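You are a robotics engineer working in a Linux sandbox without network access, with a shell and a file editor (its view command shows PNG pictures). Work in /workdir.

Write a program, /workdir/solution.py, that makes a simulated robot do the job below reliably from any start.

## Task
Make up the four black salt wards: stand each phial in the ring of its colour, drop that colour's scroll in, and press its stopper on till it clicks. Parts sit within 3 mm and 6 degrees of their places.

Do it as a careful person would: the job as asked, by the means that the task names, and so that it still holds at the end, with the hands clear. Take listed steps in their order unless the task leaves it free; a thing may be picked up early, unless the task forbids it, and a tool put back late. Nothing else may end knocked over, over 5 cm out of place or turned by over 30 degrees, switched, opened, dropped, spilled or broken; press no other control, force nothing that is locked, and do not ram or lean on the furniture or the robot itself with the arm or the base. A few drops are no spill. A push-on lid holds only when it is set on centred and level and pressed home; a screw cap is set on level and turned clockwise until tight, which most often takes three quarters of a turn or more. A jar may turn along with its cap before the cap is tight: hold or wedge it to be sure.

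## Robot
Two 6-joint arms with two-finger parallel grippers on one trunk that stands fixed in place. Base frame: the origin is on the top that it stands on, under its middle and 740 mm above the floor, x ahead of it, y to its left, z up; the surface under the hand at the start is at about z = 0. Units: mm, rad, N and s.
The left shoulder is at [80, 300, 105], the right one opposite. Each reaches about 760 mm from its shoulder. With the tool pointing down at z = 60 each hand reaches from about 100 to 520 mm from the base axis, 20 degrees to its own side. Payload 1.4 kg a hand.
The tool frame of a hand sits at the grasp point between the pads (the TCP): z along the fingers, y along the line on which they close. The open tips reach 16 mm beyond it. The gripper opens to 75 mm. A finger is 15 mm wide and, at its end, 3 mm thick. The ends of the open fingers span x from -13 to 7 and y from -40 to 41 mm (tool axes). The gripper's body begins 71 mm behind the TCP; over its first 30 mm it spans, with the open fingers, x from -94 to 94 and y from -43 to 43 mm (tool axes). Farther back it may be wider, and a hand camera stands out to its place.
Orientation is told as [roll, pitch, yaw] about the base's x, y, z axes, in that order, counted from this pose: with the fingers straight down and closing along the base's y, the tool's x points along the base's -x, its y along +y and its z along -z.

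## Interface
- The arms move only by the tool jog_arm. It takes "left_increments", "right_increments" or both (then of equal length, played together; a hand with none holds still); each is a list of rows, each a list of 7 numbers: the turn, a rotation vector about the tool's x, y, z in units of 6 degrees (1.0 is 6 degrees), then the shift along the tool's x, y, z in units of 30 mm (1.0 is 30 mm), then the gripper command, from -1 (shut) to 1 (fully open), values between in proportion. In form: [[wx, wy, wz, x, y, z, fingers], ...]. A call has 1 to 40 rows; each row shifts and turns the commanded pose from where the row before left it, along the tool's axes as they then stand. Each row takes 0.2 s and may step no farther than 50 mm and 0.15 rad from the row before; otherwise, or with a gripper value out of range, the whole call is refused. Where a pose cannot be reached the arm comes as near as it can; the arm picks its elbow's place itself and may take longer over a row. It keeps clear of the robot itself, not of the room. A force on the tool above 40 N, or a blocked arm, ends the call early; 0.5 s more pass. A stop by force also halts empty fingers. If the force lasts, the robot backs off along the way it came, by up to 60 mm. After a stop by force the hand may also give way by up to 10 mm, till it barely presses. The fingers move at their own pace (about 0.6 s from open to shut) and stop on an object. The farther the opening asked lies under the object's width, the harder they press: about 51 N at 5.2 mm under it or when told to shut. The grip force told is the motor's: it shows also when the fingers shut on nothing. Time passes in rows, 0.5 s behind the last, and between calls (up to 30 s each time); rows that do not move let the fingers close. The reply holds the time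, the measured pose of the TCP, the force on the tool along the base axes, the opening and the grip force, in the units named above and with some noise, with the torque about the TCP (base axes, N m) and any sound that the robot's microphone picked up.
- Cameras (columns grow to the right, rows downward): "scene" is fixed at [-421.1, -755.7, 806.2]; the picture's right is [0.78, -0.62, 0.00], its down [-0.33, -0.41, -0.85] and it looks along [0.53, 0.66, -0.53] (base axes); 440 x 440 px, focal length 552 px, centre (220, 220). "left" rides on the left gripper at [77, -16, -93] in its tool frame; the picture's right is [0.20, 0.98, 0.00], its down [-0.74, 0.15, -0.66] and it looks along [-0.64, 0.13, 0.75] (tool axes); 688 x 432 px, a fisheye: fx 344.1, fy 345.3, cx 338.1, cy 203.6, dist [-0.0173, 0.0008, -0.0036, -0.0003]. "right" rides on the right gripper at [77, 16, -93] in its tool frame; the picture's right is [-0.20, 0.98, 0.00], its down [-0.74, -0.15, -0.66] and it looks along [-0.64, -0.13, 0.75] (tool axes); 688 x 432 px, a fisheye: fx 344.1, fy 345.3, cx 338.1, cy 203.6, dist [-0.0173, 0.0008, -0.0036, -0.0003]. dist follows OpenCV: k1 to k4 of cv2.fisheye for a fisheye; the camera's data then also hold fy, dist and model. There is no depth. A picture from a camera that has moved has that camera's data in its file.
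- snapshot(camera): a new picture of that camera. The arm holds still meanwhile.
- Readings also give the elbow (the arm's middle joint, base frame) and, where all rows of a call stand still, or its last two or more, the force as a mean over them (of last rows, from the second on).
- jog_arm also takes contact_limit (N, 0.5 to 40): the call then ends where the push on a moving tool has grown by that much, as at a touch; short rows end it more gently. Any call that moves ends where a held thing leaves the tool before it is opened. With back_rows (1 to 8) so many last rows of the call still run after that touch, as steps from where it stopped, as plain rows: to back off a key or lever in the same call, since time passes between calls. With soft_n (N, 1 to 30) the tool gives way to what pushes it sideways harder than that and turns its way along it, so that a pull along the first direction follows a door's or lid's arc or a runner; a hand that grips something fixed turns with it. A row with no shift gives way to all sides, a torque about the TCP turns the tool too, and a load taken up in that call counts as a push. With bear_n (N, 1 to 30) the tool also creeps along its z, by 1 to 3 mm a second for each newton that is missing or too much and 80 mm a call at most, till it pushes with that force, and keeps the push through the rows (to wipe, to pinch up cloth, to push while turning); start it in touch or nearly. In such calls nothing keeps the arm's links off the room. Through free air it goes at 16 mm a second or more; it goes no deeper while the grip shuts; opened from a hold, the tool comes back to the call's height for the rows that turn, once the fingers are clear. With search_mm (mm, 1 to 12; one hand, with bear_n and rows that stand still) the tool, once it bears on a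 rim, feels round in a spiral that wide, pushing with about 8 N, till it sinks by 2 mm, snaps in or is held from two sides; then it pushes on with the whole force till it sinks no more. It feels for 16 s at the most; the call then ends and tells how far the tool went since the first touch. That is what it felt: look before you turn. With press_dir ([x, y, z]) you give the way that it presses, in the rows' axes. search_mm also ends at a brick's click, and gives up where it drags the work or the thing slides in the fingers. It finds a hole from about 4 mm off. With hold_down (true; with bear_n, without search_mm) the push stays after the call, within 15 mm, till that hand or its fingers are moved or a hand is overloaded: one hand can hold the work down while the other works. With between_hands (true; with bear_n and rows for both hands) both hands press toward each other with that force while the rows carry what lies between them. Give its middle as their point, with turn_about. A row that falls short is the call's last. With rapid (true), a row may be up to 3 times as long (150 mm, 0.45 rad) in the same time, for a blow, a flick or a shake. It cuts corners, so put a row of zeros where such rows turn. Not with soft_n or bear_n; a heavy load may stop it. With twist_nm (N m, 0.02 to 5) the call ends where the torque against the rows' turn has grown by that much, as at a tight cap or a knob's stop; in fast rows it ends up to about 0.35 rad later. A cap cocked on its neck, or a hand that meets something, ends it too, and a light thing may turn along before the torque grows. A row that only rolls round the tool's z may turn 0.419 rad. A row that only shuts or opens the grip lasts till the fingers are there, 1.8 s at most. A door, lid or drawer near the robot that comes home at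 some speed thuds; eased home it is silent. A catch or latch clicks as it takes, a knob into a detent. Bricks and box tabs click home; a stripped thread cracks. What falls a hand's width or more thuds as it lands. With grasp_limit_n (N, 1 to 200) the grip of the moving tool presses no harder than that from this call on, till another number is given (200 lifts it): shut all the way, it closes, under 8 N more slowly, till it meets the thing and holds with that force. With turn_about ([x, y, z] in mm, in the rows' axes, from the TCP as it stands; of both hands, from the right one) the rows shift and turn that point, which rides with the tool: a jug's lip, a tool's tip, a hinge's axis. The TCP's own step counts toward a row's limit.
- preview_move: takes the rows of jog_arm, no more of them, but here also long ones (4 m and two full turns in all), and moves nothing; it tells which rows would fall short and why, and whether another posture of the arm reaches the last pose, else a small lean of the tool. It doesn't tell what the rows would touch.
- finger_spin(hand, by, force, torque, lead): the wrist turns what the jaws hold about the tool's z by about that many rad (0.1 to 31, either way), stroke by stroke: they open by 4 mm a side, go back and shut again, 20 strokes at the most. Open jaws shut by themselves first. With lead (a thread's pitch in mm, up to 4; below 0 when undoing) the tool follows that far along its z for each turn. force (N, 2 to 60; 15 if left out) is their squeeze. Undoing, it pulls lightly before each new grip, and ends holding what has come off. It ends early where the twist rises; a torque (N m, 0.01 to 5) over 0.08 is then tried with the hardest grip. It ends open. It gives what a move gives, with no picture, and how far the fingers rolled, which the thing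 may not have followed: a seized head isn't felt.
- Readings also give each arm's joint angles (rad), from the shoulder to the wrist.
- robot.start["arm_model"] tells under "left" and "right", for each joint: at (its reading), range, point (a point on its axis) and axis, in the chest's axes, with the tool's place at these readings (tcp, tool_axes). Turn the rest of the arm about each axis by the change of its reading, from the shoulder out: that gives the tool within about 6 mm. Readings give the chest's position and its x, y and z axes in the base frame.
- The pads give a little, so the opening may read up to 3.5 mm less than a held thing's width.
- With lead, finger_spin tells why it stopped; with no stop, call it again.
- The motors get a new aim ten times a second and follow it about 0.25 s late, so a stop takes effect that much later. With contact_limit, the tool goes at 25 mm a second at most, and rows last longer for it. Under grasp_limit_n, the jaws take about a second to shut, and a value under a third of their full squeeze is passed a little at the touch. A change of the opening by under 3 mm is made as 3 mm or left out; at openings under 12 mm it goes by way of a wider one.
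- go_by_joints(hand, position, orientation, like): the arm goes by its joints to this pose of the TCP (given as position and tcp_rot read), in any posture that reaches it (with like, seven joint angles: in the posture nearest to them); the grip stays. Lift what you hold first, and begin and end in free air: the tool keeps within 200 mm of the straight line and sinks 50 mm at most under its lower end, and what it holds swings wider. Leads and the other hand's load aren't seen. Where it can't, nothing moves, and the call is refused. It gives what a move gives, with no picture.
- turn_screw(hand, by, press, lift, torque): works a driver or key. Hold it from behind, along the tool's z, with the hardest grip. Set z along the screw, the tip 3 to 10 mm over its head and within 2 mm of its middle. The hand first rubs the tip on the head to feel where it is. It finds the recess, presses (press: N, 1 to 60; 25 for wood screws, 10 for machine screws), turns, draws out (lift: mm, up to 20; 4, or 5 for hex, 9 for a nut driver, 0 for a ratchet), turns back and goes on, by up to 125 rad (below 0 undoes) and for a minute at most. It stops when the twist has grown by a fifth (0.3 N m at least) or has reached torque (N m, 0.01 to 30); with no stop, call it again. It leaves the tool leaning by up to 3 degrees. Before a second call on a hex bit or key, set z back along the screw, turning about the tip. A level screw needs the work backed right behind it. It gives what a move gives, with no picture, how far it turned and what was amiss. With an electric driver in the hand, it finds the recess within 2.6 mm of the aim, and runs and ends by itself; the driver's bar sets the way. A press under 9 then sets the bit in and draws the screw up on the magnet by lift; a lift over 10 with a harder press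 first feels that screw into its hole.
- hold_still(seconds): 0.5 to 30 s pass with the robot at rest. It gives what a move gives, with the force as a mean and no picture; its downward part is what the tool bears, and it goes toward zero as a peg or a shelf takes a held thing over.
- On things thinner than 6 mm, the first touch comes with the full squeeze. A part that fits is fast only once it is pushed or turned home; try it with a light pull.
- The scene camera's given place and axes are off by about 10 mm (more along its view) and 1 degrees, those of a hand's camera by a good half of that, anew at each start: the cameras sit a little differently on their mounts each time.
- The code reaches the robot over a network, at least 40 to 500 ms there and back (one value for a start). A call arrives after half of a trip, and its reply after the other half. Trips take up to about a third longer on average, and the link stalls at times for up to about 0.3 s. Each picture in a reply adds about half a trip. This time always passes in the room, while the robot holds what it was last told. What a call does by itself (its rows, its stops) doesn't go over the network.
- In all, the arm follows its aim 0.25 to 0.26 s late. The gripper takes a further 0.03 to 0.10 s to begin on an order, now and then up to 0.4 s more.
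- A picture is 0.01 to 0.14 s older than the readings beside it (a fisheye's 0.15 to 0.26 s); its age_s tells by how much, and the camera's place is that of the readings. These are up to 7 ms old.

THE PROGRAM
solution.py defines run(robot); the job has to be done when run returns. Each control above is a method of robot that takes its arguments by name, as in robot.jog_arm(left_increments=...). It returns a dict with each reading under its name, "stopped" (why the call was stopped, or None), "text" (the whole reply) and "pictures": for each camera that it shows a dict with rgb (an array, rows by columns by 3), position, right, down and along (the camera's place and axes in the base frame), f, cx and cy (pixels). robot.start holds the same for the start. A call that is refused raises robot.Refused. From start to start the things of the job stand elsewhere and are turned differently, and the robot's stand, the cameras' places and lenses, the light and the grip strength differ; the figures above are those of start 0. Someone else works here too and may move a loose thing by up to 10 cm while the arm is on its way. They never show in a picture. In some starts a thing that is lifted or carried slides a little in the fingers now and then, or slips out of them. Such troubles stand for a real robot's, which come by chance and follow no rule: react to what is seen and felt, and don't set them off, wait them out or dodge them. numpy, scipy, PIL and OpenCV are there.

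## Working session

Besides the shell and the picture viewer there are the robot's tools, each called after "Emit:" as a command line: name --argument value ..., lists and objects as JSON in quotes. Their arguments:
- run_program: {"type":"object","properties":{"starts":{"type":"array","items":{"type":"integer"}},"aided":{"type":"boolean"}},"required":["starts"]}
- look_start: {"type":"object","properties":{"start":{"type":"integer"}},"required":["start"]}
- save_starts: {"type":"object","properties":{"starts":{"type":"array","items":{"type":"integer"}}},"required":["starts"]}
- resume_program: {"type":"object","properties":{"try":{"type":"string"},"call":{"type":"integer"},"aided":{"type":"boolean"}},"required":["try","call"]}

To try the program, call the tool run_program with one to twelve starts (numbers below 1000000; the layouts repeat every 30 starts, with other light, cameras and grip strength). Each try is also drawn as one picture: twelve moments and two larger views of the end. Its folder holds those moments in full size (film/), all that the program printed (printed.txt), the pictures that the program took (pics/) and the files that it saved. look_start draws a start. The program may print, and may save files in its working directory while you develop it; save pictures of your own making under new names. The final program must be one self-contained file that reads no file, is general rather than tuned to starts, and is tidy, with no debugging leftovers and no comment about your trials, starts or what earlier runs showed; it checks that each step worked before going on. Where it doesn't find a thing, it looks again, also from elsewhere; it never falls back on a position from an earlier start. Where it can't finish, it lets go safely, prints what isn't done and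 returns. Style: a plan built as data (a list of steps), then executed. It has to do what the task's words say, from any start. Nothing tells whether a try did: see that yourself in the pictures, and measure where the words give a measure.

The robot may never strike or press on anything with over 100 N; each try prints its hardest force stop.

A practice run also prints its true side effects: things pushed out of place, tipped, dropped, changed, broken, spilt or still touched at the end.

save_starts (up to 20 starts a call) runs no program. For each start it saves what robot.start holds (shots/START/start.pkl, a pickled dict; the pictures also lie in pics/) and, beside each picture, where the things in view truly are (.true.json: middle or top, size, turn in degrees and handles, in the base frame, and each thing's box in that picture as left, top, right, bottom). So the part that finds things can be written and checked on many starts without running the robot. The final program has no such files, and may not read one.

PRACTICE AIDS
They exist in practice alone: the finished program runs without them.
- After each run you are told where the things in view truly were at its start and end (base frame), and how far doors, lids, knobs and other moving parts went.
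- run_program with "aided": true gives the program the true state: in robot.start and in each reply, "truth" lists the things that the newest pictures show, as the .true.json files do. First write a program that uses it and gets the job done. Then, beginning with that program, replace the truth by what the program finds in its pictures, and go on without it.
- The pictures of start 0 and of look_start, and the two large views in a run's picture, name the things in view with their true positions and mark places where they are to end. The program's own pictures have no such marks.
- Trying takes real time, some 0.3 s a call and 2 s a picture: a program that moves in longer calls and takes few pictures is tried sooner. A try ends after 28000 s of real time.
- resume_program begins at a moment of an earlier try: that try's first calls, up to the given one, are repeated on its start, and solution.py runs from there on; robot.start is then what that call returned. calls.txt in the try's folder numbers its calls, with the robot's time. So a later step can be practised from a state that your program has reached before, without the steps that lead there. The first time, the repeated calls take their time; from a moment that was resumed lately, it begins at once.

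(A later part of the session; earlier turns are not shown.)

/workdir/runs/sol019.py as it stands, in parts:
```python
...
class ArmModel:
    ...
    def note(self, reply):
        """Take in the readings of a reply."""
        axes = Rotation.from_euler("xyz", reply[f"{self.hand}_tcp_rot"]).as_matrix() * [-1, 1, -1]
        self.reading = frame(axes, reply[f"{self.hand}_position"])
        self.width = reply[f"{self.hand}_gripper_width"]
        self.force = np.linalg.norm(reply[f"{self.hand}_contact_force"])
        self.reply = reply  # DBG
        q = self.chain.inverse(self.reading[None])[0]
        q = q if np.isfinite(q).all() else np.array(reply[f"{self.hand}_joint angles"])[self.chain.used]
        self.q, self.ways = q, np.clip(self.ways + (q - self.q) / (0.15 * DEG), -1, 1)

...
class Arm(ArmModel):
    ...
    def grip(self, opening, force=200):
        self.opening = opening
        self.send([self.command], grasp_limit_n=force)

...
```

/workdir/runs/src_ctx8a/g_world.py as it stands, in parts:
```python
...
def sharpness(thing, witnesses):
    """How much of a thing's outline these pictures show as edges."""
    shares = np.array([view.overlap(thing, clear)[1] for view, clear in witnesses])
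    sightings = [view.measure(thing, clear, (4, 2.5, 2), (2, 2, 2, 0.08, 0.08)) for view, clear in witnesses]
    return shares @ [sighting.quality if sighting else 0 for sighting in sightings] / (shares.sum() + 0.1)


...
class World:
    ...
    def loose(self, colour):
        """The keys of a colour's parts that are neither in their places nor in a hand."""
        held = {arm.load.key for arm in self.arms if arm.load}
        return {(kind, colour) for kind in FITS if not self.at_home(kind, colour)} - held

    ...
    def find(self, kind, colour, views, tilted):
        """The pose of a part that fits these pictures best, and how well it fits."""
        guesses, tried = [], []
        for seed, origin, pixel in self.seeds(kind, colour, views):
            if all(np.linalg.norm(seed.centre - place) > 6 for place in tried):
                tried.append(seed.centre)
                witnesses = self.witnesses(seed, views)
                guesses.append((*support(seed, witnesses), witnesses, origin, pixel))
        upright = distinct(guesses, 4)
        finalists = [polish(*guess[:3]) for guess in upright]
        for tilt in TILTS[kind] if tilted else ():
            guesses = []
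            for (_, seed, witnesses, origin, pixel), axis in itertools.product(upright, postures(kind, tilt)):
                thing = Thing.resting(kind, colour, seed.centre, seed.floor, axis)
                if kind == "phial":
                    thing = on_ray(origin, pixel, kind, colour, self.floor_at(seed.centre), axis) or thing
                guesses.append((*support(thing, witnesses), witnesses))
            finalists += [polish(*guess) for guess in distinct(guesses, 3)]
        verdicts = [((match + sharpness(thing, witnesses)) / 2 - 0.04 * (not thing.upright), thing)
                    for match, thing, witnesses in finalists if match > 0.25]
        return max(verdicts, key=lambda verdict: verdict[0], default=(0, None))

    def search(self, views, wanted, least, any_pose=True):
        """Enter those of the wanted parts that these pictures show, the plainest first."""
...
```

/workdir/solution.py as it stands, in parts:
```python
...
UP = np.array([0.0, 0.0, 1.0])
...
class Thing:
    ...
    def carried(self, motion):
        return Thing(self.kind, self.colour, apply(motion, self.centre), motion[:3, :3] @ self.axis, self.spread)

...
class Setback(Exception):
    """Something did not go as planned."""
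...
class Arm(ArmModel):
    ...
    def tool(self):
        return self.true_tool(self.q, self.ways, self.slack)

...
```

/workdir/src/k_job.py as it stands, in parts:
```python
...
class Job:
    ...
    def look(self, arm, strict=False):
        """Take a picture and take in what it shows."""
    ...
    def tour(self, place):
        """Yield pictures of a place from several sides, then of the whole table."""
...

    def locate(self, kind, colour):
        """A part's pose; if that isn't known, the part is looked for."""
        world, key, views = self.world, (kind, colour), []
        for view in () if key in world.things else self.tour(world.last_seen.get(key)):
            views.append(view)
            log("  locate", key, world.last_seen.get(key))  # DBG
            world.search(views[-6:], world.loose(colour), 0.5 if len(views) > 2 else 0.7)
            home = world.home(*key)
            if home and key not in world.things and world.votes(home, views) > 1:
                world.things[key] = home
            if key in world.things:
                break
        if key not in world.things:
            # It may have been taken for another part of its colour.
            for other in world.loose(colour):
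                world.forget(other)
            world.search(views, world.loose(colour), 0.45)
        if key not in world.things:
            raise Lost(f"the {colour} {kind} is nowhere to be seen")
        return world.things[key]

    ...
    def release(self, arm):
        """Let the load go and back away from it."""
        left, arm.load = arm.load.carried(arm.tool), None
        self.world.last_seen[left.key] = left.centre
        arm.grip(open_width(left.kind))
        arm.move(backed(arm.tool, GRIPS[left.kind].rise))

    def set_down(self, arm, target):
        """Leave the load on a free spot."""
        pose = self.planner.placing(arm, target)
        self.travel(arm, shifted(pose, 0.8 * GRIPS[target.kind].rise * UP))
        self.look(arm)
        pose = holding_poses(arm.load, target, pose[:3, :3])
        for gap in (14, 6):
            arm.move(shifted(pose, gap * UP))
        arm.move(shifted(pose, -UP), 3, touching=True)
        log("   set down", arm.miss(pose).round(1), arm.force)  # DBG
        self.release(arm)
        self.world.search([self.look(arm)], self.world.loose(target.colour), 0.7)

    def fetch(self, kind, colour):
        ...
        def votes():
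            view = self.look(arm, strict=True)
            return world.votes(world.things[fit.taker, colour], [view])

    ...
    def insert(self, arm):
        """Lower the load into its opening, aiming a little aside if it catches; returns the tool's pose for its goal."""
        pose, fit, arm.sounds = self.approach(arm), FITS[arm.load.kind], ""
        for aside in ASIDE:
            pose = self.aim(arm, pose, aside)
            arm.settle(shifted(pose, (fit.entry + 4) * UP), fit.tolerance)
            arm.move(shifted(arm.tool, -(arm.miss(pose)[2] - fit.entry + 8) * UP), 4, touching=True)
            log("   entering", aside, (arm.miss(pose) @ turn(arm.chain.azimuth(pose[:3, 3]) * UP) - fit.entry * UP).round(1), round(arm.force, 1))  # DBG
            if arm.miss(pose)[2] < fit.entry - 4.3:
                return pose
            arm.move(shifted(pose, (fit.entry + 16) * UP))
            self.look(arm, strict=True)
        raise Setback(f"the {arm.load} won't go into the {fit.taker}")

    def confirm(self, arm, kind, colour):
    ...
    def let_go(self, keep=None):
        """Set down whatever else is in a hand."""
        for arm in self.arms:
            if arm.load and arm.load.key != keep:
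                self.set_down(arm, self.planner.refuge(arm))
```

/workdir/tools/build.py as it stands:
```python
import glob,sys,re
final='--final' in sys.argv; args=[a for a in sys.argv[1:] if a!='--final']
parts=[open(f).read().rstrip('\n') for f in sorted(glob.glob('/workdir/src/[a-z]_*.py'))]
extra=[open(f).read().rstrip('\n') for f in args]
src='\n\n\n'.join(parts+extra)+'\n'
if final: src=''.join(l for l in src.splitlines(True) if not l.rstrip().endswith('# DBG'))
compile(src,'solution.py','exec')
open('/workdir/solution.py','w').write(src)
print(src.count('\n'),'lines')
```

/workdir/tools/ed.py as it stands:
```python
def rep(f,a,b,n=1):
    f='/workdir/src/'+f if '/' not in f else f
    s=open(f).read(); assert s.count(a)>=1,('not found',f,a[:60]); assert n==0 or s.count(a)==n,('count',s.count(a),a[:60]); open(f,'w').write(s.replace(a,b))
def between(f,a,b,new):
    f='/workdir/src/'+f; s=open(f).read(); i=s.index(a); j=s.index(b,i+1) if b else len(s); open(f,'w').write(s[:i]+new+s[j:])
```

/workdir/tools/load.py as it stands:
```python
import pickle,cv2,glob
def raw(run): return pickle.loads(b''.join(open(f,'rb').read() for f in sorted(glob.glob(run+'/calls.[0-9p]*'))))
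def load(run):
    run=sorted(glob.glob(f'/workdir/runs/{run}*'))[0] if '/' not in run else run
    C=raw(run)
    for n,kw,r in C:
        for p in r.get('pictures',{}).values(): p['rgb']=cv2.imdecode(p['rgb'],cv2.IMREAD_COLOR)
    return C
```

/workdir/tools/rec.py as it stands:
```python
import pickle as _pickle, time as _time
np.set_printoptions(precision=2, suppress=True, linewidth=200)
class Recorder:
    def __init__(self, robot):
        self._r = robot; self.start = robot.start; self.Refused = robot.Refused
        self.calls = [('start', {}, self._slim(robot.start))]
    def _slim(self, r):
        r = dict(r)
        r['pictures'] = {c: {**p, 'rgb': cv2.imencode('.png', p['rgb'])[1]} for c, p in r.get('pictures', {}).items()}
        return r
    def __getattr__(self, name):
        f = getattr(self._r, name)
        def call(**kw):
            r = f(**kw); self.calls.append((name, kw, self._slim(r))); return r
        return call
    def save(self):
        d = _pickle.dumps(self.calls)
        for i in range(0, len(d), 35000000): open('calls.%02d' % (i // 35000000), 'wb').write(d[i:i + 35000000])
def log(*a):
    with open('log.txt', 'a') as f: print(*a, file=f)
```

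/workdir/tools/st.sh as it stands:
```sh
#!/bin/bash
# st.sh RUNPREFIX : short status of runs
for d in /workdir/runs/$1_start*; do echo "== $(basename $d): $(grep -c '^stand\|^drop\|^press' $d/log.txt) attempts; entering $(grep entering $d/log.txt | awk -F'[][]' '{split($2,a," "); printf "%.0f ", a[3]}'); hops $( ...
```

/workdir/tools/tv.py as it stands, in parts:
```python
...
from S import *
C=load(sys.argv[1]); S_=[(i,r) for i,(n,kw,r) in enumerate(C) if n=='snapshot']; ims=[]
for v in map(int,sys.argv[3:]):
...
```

View /workdir/v/a.png

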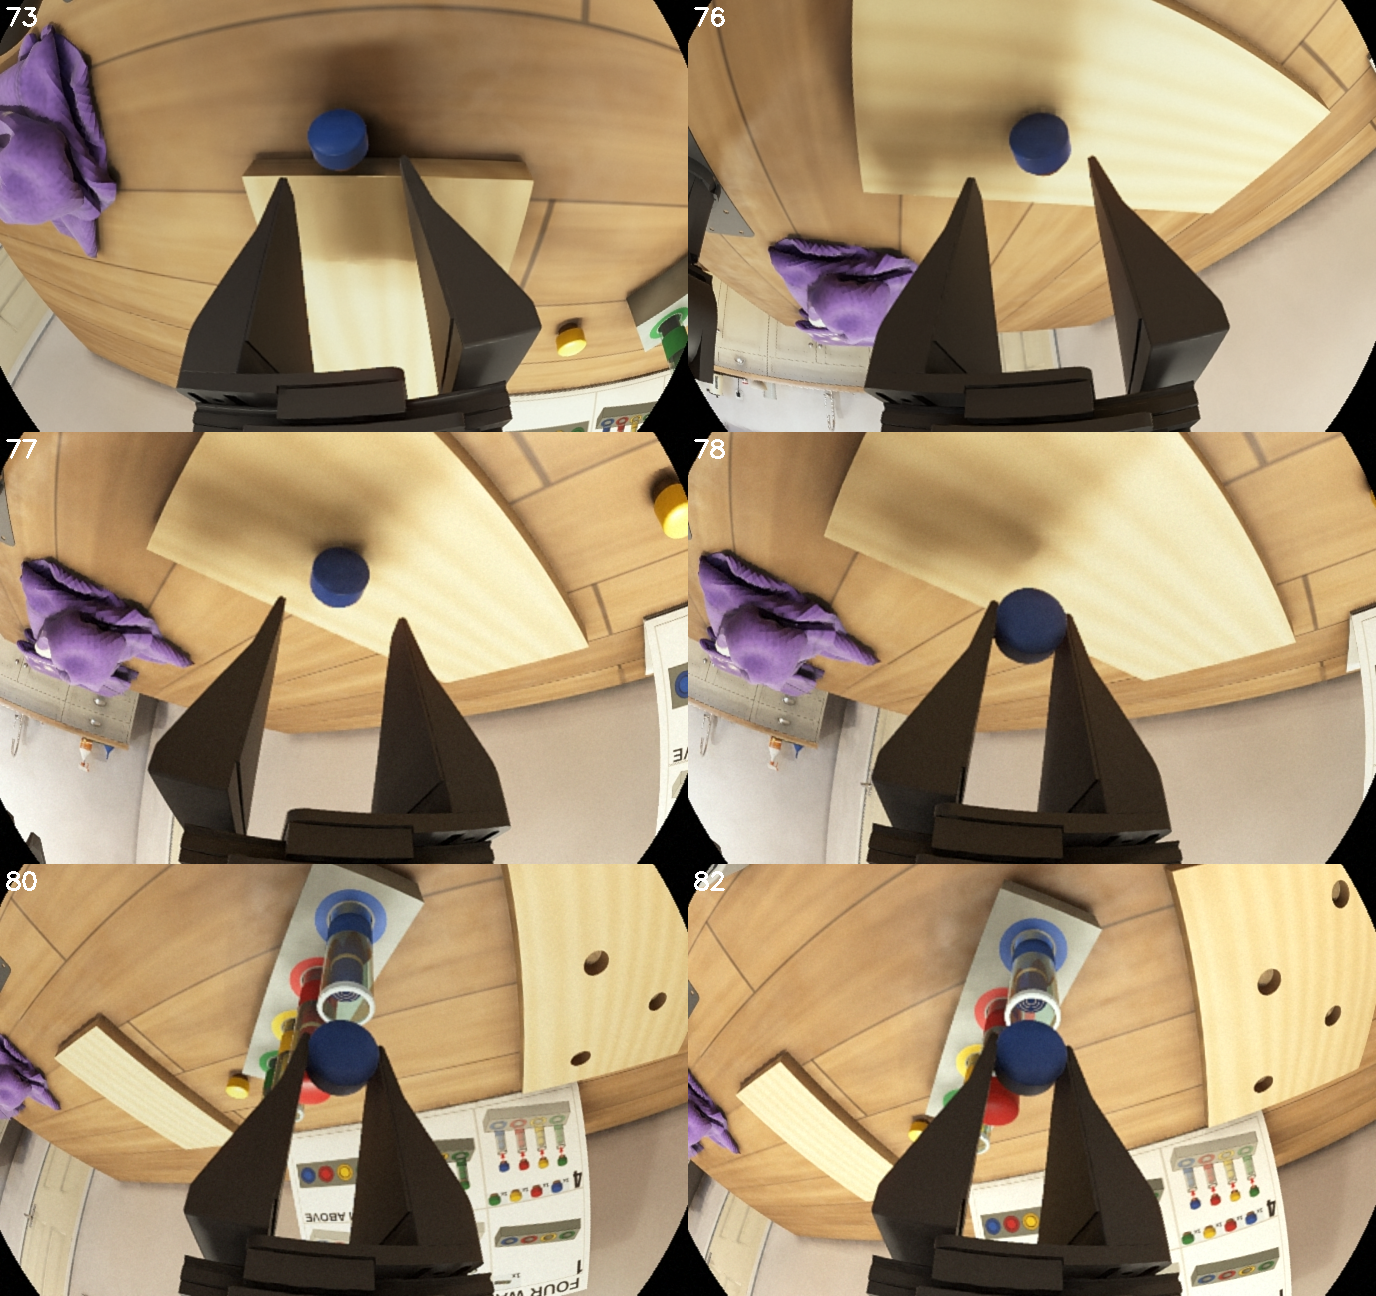

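```bash
cd /workdir/tools; grep -n "last_seen" ../src/*.py | cut -c1-170; grep -n "" ../runs/019_start26/log.txt | sed -n '215,262p' | grep -v "miss\|votes\|route" | cut -c1-170
```

```text
../src/g_world.py:67:        self.views, self.sightings, self.last_seen = [], [], {}
../src/g_world.py:106:            self.last_seen[key] = self.things.pop(key).centre
../src/k_job.py:63:        for view in () if key in world.things else self.tour(world.last_seen.get(key)):
../src/k_job.py:65:            log("  locate", key, world.last_seen.get(key))  # DBG
../src/k_job.py:153:        self.world.last_seen[left.key] = left.centre
../src/k_job.py:295:                self.world.last_seen[arm.load.key], arm.load = arm.tool[:3, 3], None
215:   trust 3
216:   aim [-1.8 -0.4 27.5] lean 20 [269.9   6.1 114.1]
220:   entering (0, 0) [ 0.5  0.3 -9.1] 0.6
221:   down [-0.3  1.7  0.4] 0.9
222:   view 57 bri:1 rst:1 ysc:1 rph:1 bph:0 yph:1 [-0.02 -0.01 -0.    0.03  0.1  -0.  ]
224:   in place [0. 0. 0. 0. 0. 0.]
225:drop yellow 210
226:   hop yellow scroll right lean 110 cost 20.0 direct 25.8 to [ 290.  -162.    25.7    1.     0.    -0. ]
227:   hop yellow scroll right lean -70 cost 19.1 direct 21.6 to [200.  153.    7.7  -0.5  -0.9   0. ]
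229:   view 58 yri:1 rst:2 ysc:2 rph:1 bph:1 yph:2 rsc:4 bsc:2 [-0.03  0.01 -0.02 -0.06 -0.01  0.  ]
230:   found yellow scroll 0.84 [466.84 -57.66   7.7   -0.     1.     0.  ]
231:   grasp shift [-0.3 -0.1  0. ] at [466.3 -73.8  19.5] [466.44 -57.49   7.59  -0.01  -1.     0.01]
232:   at grasp [ 0.2  0.2 -0. ]
233:   gripped 14.8 11.6 [0.8 0.5 1.5]
234:   load (0, 0, 0) 0.81 0.97 [-0.8  0.2  0.9] 2.7
235:   view 59 rri:2 yri:1 rst:1 rph:2 bph:1 yph:3 rsc:2 [-0.    0.03  0.   -0.03  0.05 -0.05]
236:  SETBACK there is no room to put the yellow scroll
237:drop yellow 220
239:   load (0, 0, 0) 0.86 0.95 [-0.2 -0.1 -0.5] 2.0
240:   view 60 gri:1 bst:1 bri:1 rph:1 gph:1 bph:1 yph:1 rsc:2 bsc:2 [-0.01  0.02  0.01 -0.05  0.01 -0.08]
241:   aim [ 17.7 -44.9  45.1] lean 70 [368.1  51.5 114. ]
242:   load (0, 0, 0) 0.79 0.96 [ 0.  -0.  -0.1] 1.1
243:   view 61 gri:1 rph:1 bph:1 bsc:1 [-0.02  0.    0.05  0.09  0.01  0.01]
244:   trust 1
245:   aim [-2.3 -0.3 23.3] lean 70 [368.1  51.5 114. ]
249:   entering (0, 0) [ 1.6  0.1 -6.6] 0.7
250:   down [2.  1.6 0.8] 0.4
251:   view 62 bst:1 bri:1 yri:2 rph:1 gph:1 bph:1 yph:1 rsc:1 bsc:1 [ 0.01 -0.01 -0.02 -0.01  0.02  0.02]
253:   in place [0. 0. 0. 0. 0. 0.]
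254:press red 232
255:   hop red stopper left lean -135 cost 33.4 direct inf to [200.  153.   14.3   0.5   0.8  -0.3]
258:   view 63 gri:4 bst:1 yst:2 rst:2 gph:2 [-0.04 -0.01 -0.01  0.01 -0.01 -0.03]
259:   found red stopper 0.87 [422.05 -40.49   9.     0.     0.    -1.  ]
260:   grasp shift [-0. -0.  0.] at [425.5 -34.2  17.3] [421.94 -40.27   8.04   0.     0.    -1.  ]
261:   at grasp [ 0.2  0.4 -0.2]
262:   gripped 25.6 53.2 [ 0.6 -0.3 -0.6]
```

```bash
cd /workdir/tools; cat > e1.py <<'EOF'
from ed import *
rep('g_world.py','self.last_seen[key] = self.things.pop(key).centre','self.last_seen[key] = self.things.pop(key)')
rep('g_world.py','''        verdicts = [((match + sharpness(thing, witnesses)) / 2 - 0.04 * (not thing.upright), thing)
''','''        usual = self.last_seen[kind, colour].axis if (kind, colour) in self.last_seen else UP
        verdicts = [((match + sharpness(thing, witnesses)) / 2 - 0.04 * (thing.axis @ usual < 0.8), thing)
''')
rep('k_job.py','self.world.last_seen[left.key] = left.centre','self.world.last_seen[left.key] = left')
rep('k_job.py','arm.load = arm.tool[:3, 3], None','arm.load = arm.load.carried(arm.tool), None')
between('k_job.py','    def locate(self','        if key not in world.things:\n            # It may','''    def locate(self, kind, colour):
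        """A part's pose; if that isn't known, the part is looked for from at least two sides."""
        world, key, views = self.world, (kind, colour), []
        last = world.last_seen.get(key)
        for view in () if key in world.things else self.tour(last and last.centre):
            views.append(view)
            log("  locate", key, last and last.centre)  # DBG
            if len(views) > 1:
                world.search(views[-6:], world.loose(colour), 0.5 if len(views) > 3 else 0.65)
            home = world.home(*key)
            if home and key not in world.things and world.votes(home, views) > 1:
                world.things[key] = home
            if key in world.things:
                break
''')
rep('k_job.py','''        self.world.search([self.look(arm)], self.world.loose(target.colour), 0.7)
''','''        self.locate(*target.key)
''')
rep('k_job.py','''        raise Setback(f"the {arm.load} won't go into the {fit.taker}")
''','''        trouble = Setback(f"the {arm.load} won't go into the {fit.taker}")
        self.let_go()
        raise trouble
''')
EOF
python3 e1.py; cd ..;  python3 tools/build.py tools/rec.py; cp solution.py runs/sol020.py; python3 -c "import solution"
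```

```text
2056 lines
```

Emit:
run_program --starts '[29,2,19,21,22,24,28,40]' --aided true

```text
start 29: the program ran to its end; ended at 619 s after 340 calls; force stops 0; side effects: none; picture: runs/020_start29/film.png
truly, at the start (base frame, mm): soapstone holder middle [287.0, 107.0, 16.0], turned 134.0 degrees; green phial middle [392.0, 431.0, 54.0], turned -90.0 degrees; green scroll middle [368.0, -203.0, 36.0], turned 17.0 degrees; yellow phial middle [260.0, 431.0, 54.0], turned -90.0 degrees; yellow scroll middle [307.0, -164.0, 36.0], turned 31.0 degrees; red phial middle [458.0, 341.0, 54.0], turned -90.0 degrees; red scroll middle [260.0, -68.0, 18.0], turned -158.0 degrees; blue phial middle [326.0, 341.0, 54.0], turned -90.0 degrees; green stopper middle [423.0, -232.0, 30.0], turned 89.0 degrees; yellow stopper middle [381.0, -40.0, 12.0], turned -30.0 degrees; red stopper middle [303.0, -53.0, 12.0], turned 57.0 degrees; blue stopper middle [206.0, -222.0, 13.0], turned 112.0 degrees; stopper board middle [367.0, -201.0, 9.0], turned -90.0 degrees; phial board middle [360.0, 391.0, 9.0], turned -90.0 degrees; ward set leaflet middle [621.0, 141.0, 133.0], turned -90.0 degrees; purple t-shirt middle [190.0, -490.0, 26.0], its own corners (two of the hem, then the upper outer ends) [[102.0, -443.0, 2.0], [218.0, -561.0, 2.0], [237.0, -539.0, 16.0], [168.0, -416.0, 1.0]], the middle of its top edge [297.0, -554.0, 8.0], 20% lying open
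truly, at the end (base frame, mm): soapstone holder middle [287.0, 107.0, 16.0], turned 134.0 degrees; green phial middle [343.0, 48.0, 60.0], turned -145.0 degrees; green scroll middle [342.0, 47.0, 80.0], turned 44.0 degrees; yellow phial middle [306.0, 88.0, 60.0], turned -162.0 degrees; yellow scroll middle [306.0, 90.0, 80.0], turned 59.0 degrees; red phial middle [269.0, 126.0, 60.0], turned -141.0 degrees; red scroll middle [268.0, 125.0, 80.0], turned -134.0 degrees; blue phial middle [231.0, 166.0, 60.0], turned -141.0 degrees; blue scroll middle [230.0, 167.0, 80.0], turned -146.0 degrees; green stopper middle [343.0, 48.0, 113.0], turned 126.0 degrees; yellow stopper middle [306.0, 88.0, 113.0], turned -30.0 degrees; red stopper middle [269.0, 126.0, 113.0], turned 68.0 degrees; blue stopper middle [231.0, 166.0, 113.0], turned -42.0 degrees; stopper board middle [367.0, -201.0, 9.0], turned -90.0 degrees; phial board middle [360.0, 391.0, 9.0], turned -90.0 degrees; purple t-shirt middle [190.0, -490.0, 26.0], its own corners (two of the hem, then the upper outer ends) [[102.0, -443.0, 2.0], [218.0, -561.0, 2.0], [237.0, -539.0, 16.0], [168.0, -416.0, 1.0]], the middle of its top edge [297.0, -554.0, 8.0], 20% lying open

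start 2: the program ran to its end; ended at 562 s after 323 calls; force stops 0; side effects: none; picture: runs/020_start2/film.png
truly, at the start (base frame, mm): soapstone holder middle [299.0, 128.0, 16.0], turned 38.0 degrees; green phial middle [385.0, 447.0, 54.0], turned -92.0 degrees; green scroll middle [329.0, -289.0, 18.0], turned 8.0 degrees; yellow phial middle [253.0, 451.0, 54.0], turned -92.0 degrees; yellow scroll middle [446.0, -195.0, 36.0], turned 25.0 degrees; red phial middle [448.0, 355.0, 54.0], turned -92.0 degrees; red scroll middle [191.0, -80.0, 18.0], turned 116.0 degrees; blue phial middle [316.0, 359.0, 54.0], turned -92.0 degrees; blue scroll middle [491.0, -148.0, 36.0], turned 122.0 degrees; green stopper middle [405.0, -54.0, 12.0], turned -106.0 degrees; yellow stopper middle [472.0, -61.0, 12.0], turned 109.0 degrees; red stopper middle [342.0, -69.0, 12.0], turned -136.0 degrees; blue stopper middle [247.0, -165.0, 30.0], turned -54.0 degrees; phial board middle [352.0, 408.0, 9.0], turned -92.0 degrees; stopper board middle [360.0, -159.0, 9.0], turned -90.0 degrees; ward set leaflet middle [627.0, 145.0, 133.0], turned -89.0 degrees
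truly, at the end (base frame, mm): soapstone holder middle [299.0, 128.0, 16.0], turned 38.0 degrees; green phial middle [235.0, 79.0, 60.0], turned -170.0 degrees; green scroll middle [236.0, 78.0, 80.0], turned 69.0 degrees; yellow phial middle [278.0, 112.0, 60.0], turned -122.0 degrees; yellow scroll middle [279.0, 111.0, 80.0], turned 72.0 degrees; red phial middle [320.0, 144.0, 60.0], turned -128.0 degrees; red scroll middle [318.0, 144.0, 80.0], turned 157.0 degrees; blue phial middle [363.0, 178.0, 60.0], turned -104.0 degrees; blue scroll middle [362.0, 177.0, 80.0], turned 137.0 degrees; green stopper middle [235.0, 79.0, 113.0], turned -118.0 degrees; yellow stopper middle [278.0, 112.0, 113.0], turned 115.0 degrees; red stopper middle [320.0, 144.0, 113.0], turned -88.0 degrees; blue stopper middle [363.0, 178.0, 113.0], turned 0.0 degrees; stopper board middle [360.0, -159.0, 9.0], turned -90.0 degrees; phial board middle [352.0, 408.0, 9.0], turned -92.0 degrees; purple t-shirt middle [190.0, -490.0, 26.0], its own corners (two of the hem, then the upper outer ends) [[102.0, -443.0, 2.0], [218.0, -561.0, 2.0], [237.0, -539.0, 16.0], [168.0, -416.0, 1.0]], the middle of its top edge [297.0, -554.0, 8.0], 20% lying open

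start 19: the program ran to its end; ended at 1590 s after 634 calls; force stops 0; side effects: none; picture: runs/020_start19/film.png
truly, at the start (base frame, mm): soapstone holder middle [376.0, -16.0, 16.0], turned -128.0 degrees; green phial middle [377.0, 311.0, 54.0], turned -84.0 degrees; green scroll middle [308.0, -416.0, 18.0], turned -94.0 degrees; yellow phial middle [245.0, 297.0, 54.0], turned -84.0 degrees; yellow scroll middle [477.0, -341.0, 36.0], turned 133.0 degrees; red phial middle [451.0, 228.0, 54.0], turned -84.0 degrees; red scroll middle [227.0, -181.0, 18.0], turned 114.0 degrees; blue phial middle [320.0, 214.0, 54.0], turned -84.0 degrees; blue scroll middle [426.0, -278.0, 36.0], turned -74.0 degrees; green stopper middle [414.0, -210.0, 12.0], turned -46.0 degrees; yellow stopper middle [497.0, -273.0, 30.0], turned 13.0 degrees; red stopper middle [465.0, -435.0, 12.0], turned 5.0 degrees; blue stopper middle [201.0, -418.0, 12.0], turned -66.0 degrees; stopper board middle [360.0, -309.0, 9.0], turned -90.0 degrees; phial board middle [349.0, 268.0, 9.0], turned -84.0 degrees; ward set leaflet middle [617.0, -34.0, 133.0], turned -90.0 degrees
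truly, at the end (base frame, mm): soapstone holder middle [376.0, -16.0, 16.0], turned -128.0 degrees; green phial middle [426.0, 47.0, 60.0], turned -120.0 degrees; green scroll middle [425.0, 48.0, 80.0], turned -30.0 degrees; yellow phial middle [393.0, 5.0, 60.0], turned 137.0 degrees; yellow scroll middle [392.0, 5.0, 80.0], turned 175.0 degrees; red phial middle [360.0, -38.0, 60.0], turned -122.0 degrees; red scroll middle [359.0, -39.0, 80.0], turned 138.0 degrees; blue phial middle [334.0, 176.0, 68.0], turned -90.0 degrees; blue scroll middle [426.0, -278.0, 36.0], turned -74.0 degrees; green stopper middle [426.0, 47.0, 113.0], turned -47.0 degrees; yellow stopper middle [393.0, 5.0, 113.0], turned 43.0 degrees; red stopper middle [360.0, -38.0, 113.0], turned 59.0 degrees; blue stopper middle [201.0, -418.0, 12.0], turned -66.0 degrees; phial board middle [349.0, 268.0, 9.0], turned -84.0 degrees; stopper board middle [360.0, -309.0, 9.0], turned -90.0 degrees
setback: the left arm stopped short: stopped in row 5 (left hand): the held thing left the tool; the commanded pose is now the measured one
setback: the blue phial has shifted
setback: the blue phial is not where it was
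setback: the blue phial is not where it was
setback: the blue phial has shifted
setback: the blue phial is not where it was
setback: the blue phial is not where it was
setback: the blue phial has shifted
setback: the blue phial has shifted
setback: the blue phial is not where it was
setback: the blue phial is not where it was
setback: the blue phial is not where it was
setback: the blue phial has shifted
setback: the blue phial has shifted
setback: the blue phial is not where it was
setback: the blue phial has shifted
setback: the blue phial is not where it was
setback: the blue phial is not where it was
setback: the blue phial has shifted
setback: the blue phial is not where it was
not done: stand the blue phial
not done: drop the blue scroll
not done: press the blue stopper

start 21: the program ran to its end; ended at 563 s after 330 calls; force stops 0; side effects: none; picture: runs/020_start21/film.png
truly, at the start (base frame, mm): soapstone holder middle [358.0, -145.0, 16.0], turned 177.0 degrees; green phial middle [385.0, 244.0, 54.0], turned -89.0 degrees; green scroll middle [472.0, -245.0, 18.0], turned 10.0 degrees; yellow phial middle [253.0, 243.0, 54.0], turned -89.0 degrees; yellow scroll middle [381.0, -445.0, 18.0], turned -64.0 degrees; red phial middle [452.0, 155.0, 54.0], turned -89.0 degrees; red scroll middle [240.0, -271.0, 18.0], turned 49.0 degrees; blue phial middle [320.0, 153.0, 54.0], turned -89.0 degrees; blue scroll middle [403.0, -400.0, 36.0], turned 3.0 degrees; green stopper middle [454.0, -285.0, 30.0], turned 91.0 degrees; yellow stopper middle [310.0, -413.0, 30.0], turned 19.0 degrees; red stopper middle [491.0, -466.0, 12.0], turned -146.0 degrees; blue stopper middle [263.0, -360.0, 30.0], turned 8.0 degrees; stopper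 board middle [360.0, -359.0, 9.0], turned -90.0 degrees; phial board middle [354.0, 204.0, 9.0], turned -89.0 degrees; ward set leaflet middle [627.0, -84.0, 133.0], turned -89.0 degrees
truly, at the end (base frame, mm): soapstone holder middle [358.0, -145.0, 16.0], turned 177.0 degrees; green phial middle [439.0, -149.0, 60.0], turned -101.0 degrees; green scroll middle [437.0, -149.0, 80.0], turned -2.0 degrees; yellow phial middle [385.0, -146.0, 60.0], turned -59.0 degrees; yellow scroll middle [384.0, -147.0, 80.0], turned -9.0 degrees; red phial middle [332.0, -144.0, 60.0], turned -126.0 degrees; red scroll middle [332.0, -145.0, 80.0], turned 19.0 degrees; blue phial middle [278.0, -141.0, 60.0], turned -101.0 degrees; blue scroll middle [279.0, -141.0, 80.0], turned 49.0 degrees; green stopper middle [439.0, -149.0, 113.0], turned 103.0 degrees; yellow stopper middle [385.0, -146.0, 113.0], turned 61.0 degrees; red stopper middle [332.0, -144.0, 113.0], turned -93.0 degrees; blue stopper middle [278.0, -141.0, 113.0], turned 20.0 degrees; phial board middle [354.0, 204.0, 9.0], turned -89.0 degrees; stopper board middle [360.0, -359.0, 9.0], turned -90.0 degrees

start 22: the program ran to its end; ended at 670 s after 324 calls; force stops 0; side effects: none; picture: runs/020_start22/film.png
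truly, at the start (base frame, mm): soapstone holder middle [352.0, 85.0, 16.0], turned 77.0 degrees; green phial middle [386.0, 450.0, 54.0], turned -91.0 degrees; green scroll middle [398.0, -62.0, 18.0], turned 67.0 degrees; yellow phial middle [254.0, 452.0, 54.0], turned -91.0 degrees; yellow scroll middle [357.0, -103.0, 36.0], turned -146.0 degrees; red phial middle [451.0, 359.0, 54.0], turned -91.0 degrees; red scroll middle [192.0, -82.0, 18.0], turned 77.0 degrees; blue phial middle [319.0, 361.0, 54.0], turned -91.0 degrees; blue scroll middle [455.0, -275.0, 18.0], turned 114.0 degrees; green stopper middle [333.0, -281.0, 12.0], turned 85.0 degrees; yellow stopper middle [380.0, -146.0, 30.0], turned -113.0 degrees; red stopper middle [471.0, -127.0, 30.0], turned -116.0 degrees; blue stopper middle [168.0, -159.0, 12.0], turned -61.0 degrees; phial board middle [354.0, 410.0, 9.0], turned -91.0 degrees; stopper board middle [360.0, -159.0, 9.0], turned -90.0 degrees; ward set leaflet middle [630.0, 131.0, 133.0], turned -89.0 degrees
truly, at the end (base frame, mm): soapstone holder middle [352.0, 85.0, 16.0], turned 77.0 degrees; green phial middle [334.0, 6.0, 60.0], turned -163.0 degrees; green scroll middle [334.0, 5.0, 80.0], turned 74.0 degrees; yellow phial middle [346.0, 59.0, 60.0], turned 154.0 degrees; yellow scroll middle [346.0, 59.0, 80.0], turned -141.0 degrees; red phial middle [358.0, 112.0, 60.0], turned -128.0 degrees; red scroll middle [356.0, 113.0, 80.0], turned 113.0 degrees; blue phial middle [369.0, 164.0, 60.0], turned 180.0 degrees; blue scroll middle [368.0, 162.0, 80.0], turned 168.0 degrees; green stopper middle [334.0, 6.0, 113.0], turned 126.0 degrees; yellow stopper middle [346.0, 59.0, 113.0], turned -89.0 degrees; red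 stopper middle [358.0, 112.0, 113.0], turned -87.0 degrees; blue stopper middle [369.0, 164.0, 113.0], turned 5.0 degrees; stopper board middle [360.0, -159.0, 9.0], turned -90.0 degrees; purple t-shirt middle [190.0, -490.0, 26.0], its own corners (two of the hem, then the upper outer ends) [[102.0, -443.0, 2.0], [218.0, -561.0, 2.0], [237.0, -539.0, 16.0], [168.0, -416.0, 1.0]], the middle of its top edge [297.0, -554.0, 8.0], 20% lying open; phial board middle [353.0, 410.0, 9.0], turned -91.0 degrees

start 24: the program ran to its end; ended at 575 s after 331 calls; force stops 0; side effects: none; picture: runs/020_start24/film.png
truly, at the start (base frame, mm): soapstone holder middle [346.0, 121.0, 16.0], turned 5.0 degrees; green phial middle [387.0, 429.0, 54.0], turned -91.0 degrees; green scroll middle [500.0, -268.0, 36.0], turned 164.0 degrees; yellow phial middle [255.0, 430.0, 54.0], turned -91.0 degrees; yellow scroll middle [555.0, -173.0, 36.0], turned 99.0 degrees; red phial middle [452.0, 338.0, 54.0], turned -91.0 degrees; red scroll middle [158.0, -94.0, 18.0], turned -151.0 degrees; blue phial middle [320.0, 339.0, 54.0], turned -91.0 degrees; blue scroll middle [361.0, -62.0, 18.0], turned -12.0 degrees; green stopper middle [398.0, -53.0, 12.0], turned -175.0 degrees; yellow stopper middle [551.0, -268.0, 30.0], turned -97.0 degrees; red stopper middle [394.0, -246.0, 30.0], turned -136.0 degrees; blue stopper middle [267.0, -235.0, 13.0], turned -93.0 degrees; stopper board middle [434.0, -246.0, 9.0], turned -90.0 degrees; phial board middle [355.0, 389.0, 9.0], turned -91.0 degrees; ward set leaflet middle [622.0, 123.0, 133.0], turned -89.0 degrees
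truly, at the end (base frame, mm): soapstone holder middle [346.0, 121.0, 16.0], turned 5.0 degrees; green phial middle [265.0, 114.0, 60.0], turned -157.0 degrees; green scroll middle [267.0, 113.0, 80.0], turned -128.0 degrees; yellow phial middle [319.0, 119.0, 60.0], turned -145.0 degrees; yellow scroll middle [320.0, 119.0, 80.0], turned 75.0 degrees; red phial middle [373.0, 123.0, 60.0], turned -134.0 degrees; red scroll middle [372.0, 122.0, 80.0], turned -109.0 degrees; blue phial middle [427.0, 127.0, 60.0], turned -126.0 degrees; blue scroll middle [425.0, 128.0, 80.0], turned -31.0 degrees; green stopper middle [265.0, 114.0, 113.0], turned -146.0 degrees; yellow stopper middle [319.0, 119.0, 113.0], turned -42.0 degrees; red stopper middle [373.0, 123.0, 113.0], turned -94.0 degrees; blue stopper middle [427.0, 127.0, 113.0], turned -17.0 degrees; phial board middle [355.0, 389.0, 9.0], turned -91.0 degrees; stopper board middle [434.0, -246.0, 9.0], turned -90.0 degrees; purple t-shirt middle [190.0, -490.0, 26.0], its own corners (two of the hem, then the upper outer ends) [[102.0, -443.0, 2.0], [218.0, -561.0, 2.0], [237.0, -539.0, 16.0], [168.0, -416.0, 1.0]], the middle of its top edge [297.0, -554.0, 8.0], 20% lying open
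setback: the right arm stopped short: stopped in row 14 (right hand): the held thing left the tool; the commanded pose is now the measured one

start 28: the program ran to its end; ended at 643 s after 333 calls; force stops 0; side effects: none; picture: runs/020_start28/film.png
truly, at the start (base frame, mm): soapstone holder middle [367.0, 107.0, 16.0], turned -39.0 degrees; green phial middle [381.0, 440.0, 54.0], turned -91.0 degrees; green scroll middle [400.0, -64.0, 18.0], turned 12.0 degrees; yellow phial middle [249.0, 443.0, 54.0], turned -91.0 degrees; yellow scroll middle [444.0, -249.0, 18.0], turned 80.0 degrees; red phial middle [445.0, 349.0, 54.0], turned -91.0 degrees; red scroll middle [226.0, -34.0, 18.0], turned -110.0 degrees; blue phial middle [313.0, 351.0, 54.0], turned -91.0 degrees; blue scroll middle [362.0, -75.0, 18.0], turned 69.0 degrees; green stopper middle [497.0, -151.0, 30.0], turned 103.0 degrees; yellow stopper middle [479.0, -46.0, 12.0], turned -6.0 degrees; red stopper middle [323.0, -162.0, 30.0], turned 157.0 degrees; blue stopper middle [232.0, -224.0, 30.0], turned 136.0 degrees; phial board middle [348.0, 401.0, 9.0], turned -91.0 degrees; stopper board middle [360.0, -159.0, 9.0], turned -90.0 degrees; ward set leaflet middle [620.0, 145.0, 133.0], turned -91.0 degrees
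truly, at the end (base frame, mm): soapstone holder middle [367.0, 107.0, 16.0], turned -39.0 degrees; green phial middle [304.0, 158.0, 60.0], turned -146.0 degrees; green scroll middle [303.0, 157.0, 80.0], turned 3.0 degrees; yellow phial middle [346.0, 124.0, 60.0], turned -157.0 degrees; yellow scroll middle [344.0, 123.0, 80.0], turned 133.0 degrees; red phial middle [388.0, 90.0, 60.0], turned -127.0 degrees; red scroll middle [387.0, 91.0, 80.0], turned -83.0 degrees; blue phial middle [430.0, 56.0, 60.0], turned -139.0 degrees; blue scroll middle [429.0, 57.0, 80.0], turned 93.0 degrees; green stopper middle [304.0, 158.0, 113.0], turned 151.0 degrees; yellow stopper middle [346.0, 124.0, 113.0], turned 1.0 degrees; red stopper middle [388.0, 90.0, 113.0], turned -179.0 degrees; blue stopper middle [430.0, 56.0, 113.0], turned 158.0 degrees; stopper board middle [360.0, -159.0, 9.0], turned -90.0 degrees; phial board middle [348.0, 401.0, 9.0], turned -91.0 degrees; purple t-shirt middle [190.0, -490.0, 26.0], its own corners (two of the hem, then the upper outer ends) [[102.0, -443.0, 2.0], [218.0, -561.0, 2.0], [237.0, -539.0, 16.0], [168.0, -416.0, 1.0]], the middle of its top edge [297.0, -554.0, 8.0], 20% lying open
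setback: the blue stopper has shifted

start 40: the program ran to its end; ended at 665 s after 357 calls; force stops 0; side effects: none; picture: runs/020_start40/film.png
truly, at the start (base frame, mm): soapstone holder middle [307.0, 54.0, 16.0], turned 14.0 degrees; green phial middle [392.0, 381.0, 54.0], turned -90.0 degrees; green scroll middle [359.0, -177.0, 36.0], turned 37.0 degrees; yellow phial middle [260.0, 381.0, 54.0], turned -90.0 degrees; yellow scroll middle [357.0, -108.0, 18.0], turned 47.0 degrees; red phial middle [458.0, 291.0, 54.0], turned -90.0 degrees; blue phial middle [326.0, 291.0, 54.0], turned -90.0 degrees; blue scroll middle [340.0, -143.0, 36.0], turned -48.0 degrees; green stopper middle [454.0, -103.0, 12.0], turned -33.0 degrees; yellow stopper middle [328.0, -227.0, 30.0], turned 135.0 degrees; red stopper middle [511.0, -311.0, 12.0], turned 139.0 degrees; blue stopper middle [264.0, -335.0, 12.0], turned -56.0 degrees; phial board middle [360.0, 341.0, 9.0], turned -90.0 degrees; stopper board middle [360.0, -209.0, 9.0], turned -90.0 degrees; ward set leaflet middle [617.0, 112.0, 133.0], turned -90.0 degrees; purple t-shirt middle [190.0, -540.0, 26.0], its own corners (two of the hem, then the upper outer ends) [[102.0, -493.0, 2.0], [218.0, -611.0, 2.0], [237.0, -589.0, 16.0], [168.0, -466.0, 1.0]], the middle of its top edge [297.0, -604.0, 8.0], 20% lying open
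truly, at the end (base frame, mm): soapstone holder middle [307.0, 54.0, 16.0], turned 14.0 degrees; green phial middle [228.0, 35.0, 60.0], turned -150.0 degrees; green scroll middle [227.0, 34.0, 80.0], turned 122.0 degrees; yellow phial middle [281.0, 47.0, 60.0], turned -120.0 degrees; yellow scroll middle [279.0, 47.0, 80.0], turned 44.0 degrees; red phial middle [333.0, 60.0, 60.0], turned -125.0 degrees; red scroll middle [333.0, 58.0, 80.0], turned -38.0 degrees; blue phial middle [385.0, 73.0, 60.0], turned -108.0 degrees; blue scroll middle [385.0, 73.0, 80.0], turned -30.0 degrees; green stopper middle [228.0, 35.0, 113.0], turned 3.0 degrees; yellow stopper middle [281.0, 47.0, 113.0], turned 165.0 degrees; red stopper middle [333.0, 60.0, 113.0], turned -162.0 degrees; blue stopper middle [385.0, 73.0, 113.0], turned 40.0 degrees; stopper board middle [360.0, -209.0, 9.0], turned -90.0 degrees; phial board middle [360.0, 341.0, 9.0], turned -90.0 degrees; purple t-shirt middle [190.0, -540.0, 26.0], its own corners (two of the hem, then the upper outer ends) [[102.0, -493.0, 2.0], [218.0, -611.0, 2.0], [237.0, -589.0, 16.0], [168.0, -466.0, 1.0]], the middle of its top edge [297.0, -604.0, 8.0], 20% lying open
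setback: the right arm stopped short: out of reach
setback: the right arm stopped short: out of reach
```

```bash
cd /workdir/tools; ./st.sh 020 4; grep -l "held thing left" ../runs/*/log.txt; cat > slips.py <<'EOF'
# slips.py DIR.. : where things slipped out, and where they came to lie
from load import raw
import sys,glob,numpy as np
for d in sys.argv[1:]:
    if not glob.glob(d+'/calls.[0-9p]*'): continue
    C=raw(d); T={}; pend=None
    for i,(n,kw,r) in enumerate(C):
        if r.get('stopped') and 'left the tool' in r['stopped']:
            h='left' if 'left_increments' in kw else 'right'
            g=max(j for j in range(i) if 'grasp_limit_n' in C[j][1]); p=C[g][2][h+'_position']
            name=min((t for t in T if 'board' not in t),key=lambda t:np.linalg.norm(np.subtract(T[t]['centre'],p)[:2]))
            print(d[-12:],i,name,'grasp at',p,'t',C[g][2]['t'],'slip at',r[h+'_position'],'t',r['t'],r.get('heard')); pend=name
        for t in r.get('truth',[]):
            T[t['name']]=t
            if t['name']==pend and n=='snapshot': print('    ->',i,t['centre'],t['tilt']); pend=None
EOF
python3 slips.py $(grep -l "held thing left" ../runs/*/log.txt | xargs -n1 dirname); grep -B8 -A8 "out of reach," ../runs/020_start40/log.txt | grep -v "miss\|votes" | cut -c1-200
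```

```text
== 020_start19: 29 attempts; entering -8 -10 -7 -10 -8 -8 -6 -6 -6 ; hops 29; slid 2
110:  SETBACK the left arm stopped short: stopped in row 5 (left hand): the held thing left the tool; the commanded pose is now the measured one
151:  SETBACK the blue phial has shifted
164:  SETBACK the blue phial is not where it was
207:  SETBACK the blue phial is not where it was
LEFT [('phial', 'blue'), ('scroll', 'blue'), ('stopper', 'blue')]
== 020_start2: 12 attempts; entering -7 -8 -8 -9 -8 -10 -8 -7 -6 -6 -6 -6 ; hops 12; slid 1
LEFT []
== 020_start21: 12 attempts; entering -7 -9 -9 0 -11 -8 -10 -8 -9 -6 -6 -6 -6 ; hops 12; slid 0
LEFT []
== 020_start22: 12 attempts; entering -8 -7 -7 -8 -9 -9 -10 -8 -7 -6 -6 -7 ; hops 12; slid 0
LEFT []
== 020_start24: 13 attempts; entering -9 -8 -7 -9 -8 -9 -8 -9 -6 -6 -5 -6 ; hops 13; slid 3
223:  SETBACK the right arm stopped short: stopped in row 14 (right hand): the held thing left the tool; the commanded pose is now the measured one
LEFT []
== 020_start28: 13 attempts; entering -7 -8 -7 -8 -10 -8 -9 -11 -7 -0 0 0 -5 -7 -6 ; hops 13; slid 1
314:  SETBACK the blue stopper has shifted
LEFT []
== 020_start29: 12 attempts; entering -1 -8 0 -9 -8 -8 -7 -11 -11 -10 -6 -6 -7 -6 ; hops 13; slid 3
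LEFT []
== 020_start40: 14 attempts; entering -8 1 -8 -7 -7 -8 -7 -10 -11 -6 -6 -7 -6 ; hops 17; slid 2
153:  SETBACK the right arm stopped short: out of reach
162:  SETBACK the right arm stopped short: out of reach
LEFT []
../runs/014_start20/log.txt
../runs/020_start19/log.txt
../runs/020_start24/log.txt
/014_start20 139 red scroll grasp at [149.9, -87.5, 46.9] t 245.2 slip at [153.8, -87.3, 74.1] t 247.3 None
    -> 143 [164.0, -75.0, 18.0] 0
/014_start20 204 blue scroll grasp at [363.7, -127.5, 55.6] t 367.4 slip at [321.8, 18.1, 158.7] t 372.0 None
    -> 207 [354.0, -42.0, 18.0] 0
/020_start19 106 blue phial grasp at [318.4, 212.2, 86.6] t 208.1 slip at [339.5, 127.4, 168.3] t 216.6 None
    -> 109 [334.0, 177.0, 68.0] 0
/020_start24 202 yellow scroll grasp at [554.9, -171.0, 57.5] t 326.9 slip at [363.3, 68.9, 196.1] t 332.6 thud
    -> 205 [417.0, 24.0, 18.0] 0
drop red 140
   hop red scroll left lean -85 cost 26.3 direct inf to [200.  150.    7.7   0.5   0.9   0. ]
   hop red scroll right lean 65 cost 16.2 direct 16.2 to [335.5  62.2 114.2   0.    0.    1. ]
   route room 24.3 rows 14
   route room 9.2 rows 43
   view 44 rsc:6 [-0.    0.01  0.01 -0.02 -0.02 -0.  ]
   found red scroll 0.89 [ 192.37 -170.27    7.7     1.      0.      0.  ]
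   grasp shift [-0.2  0.3  0.1] at [ 175.1 -169.1   21.9] [ 192.13 -170.41    7.34   -1.     -0.     -0.01]
   TEXT ["right hand out of reach, approached as far as the arm can: row 2 (row 2: the arm would meet the robot's body; short by 5.0 mm and 0.0 rad)"]
  SETBACK the right arm stopped short: out of reach
drop red 146
   hop red scroll left lean -85 cost 26.1 direct inf to [200.  150.    7.7   0.5   0.9   0. ]
   hop red scroll right lean 65 cost 18.5 direct 18.5 to [335.5  62.1 114.1   0.    0.    1. ]
   route room 13.9 rows 4
   view 45 rsc:2 [ 0.    0.01  0.03  0.   -0.07 -0.  ]
   found red scroll 0.89 [ 192.16 -170.11    7.7     1.      0.      0.  ]
   grasp shift [-0.   0.2  0.1] at [ 175.1 -169.    21.9] [ 192.1  -170.24    7.4    -1.     -0.     -0.01]
   TEXT ["right hand out of reach, approached as far as the arm can: row 2 (row 2: the arm would meet the robot's body; short by 5.0 mm and 0.0 rad)"]
  SETBACK the right arm stopped short: out of reach
   route room 12.2 rows 44
   route room 40.5 rows 13
   view 46 rri:1 gst:1 gri:1 bri:2 bsc:1 yst:2 yri:2 ysc:1 rph:1 gph:1 yph:1 rsc:2 [-0.03  0.02 -0.04 -0.04  0.08  0.07]
   route room 42.6 rows 11
   view 47 rri:1 gri:1 gsc:5 bri:1 bsc:4 yri:1 ysc:2 rph:1 gph:1 bph:1 yph:1 rsc:1 [-0.08 -0.05 -0.   -0.   -0.03  0.02]
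   route room 32.1 rows 19
   view 48 gst:1 gsc:2 bsc:1 yst:1 yri:2 ysc:1 rph:1 gph:1 yph:1 [ 0.01 -0.02 -0.03 -0.05  0.01 -0.01]
```

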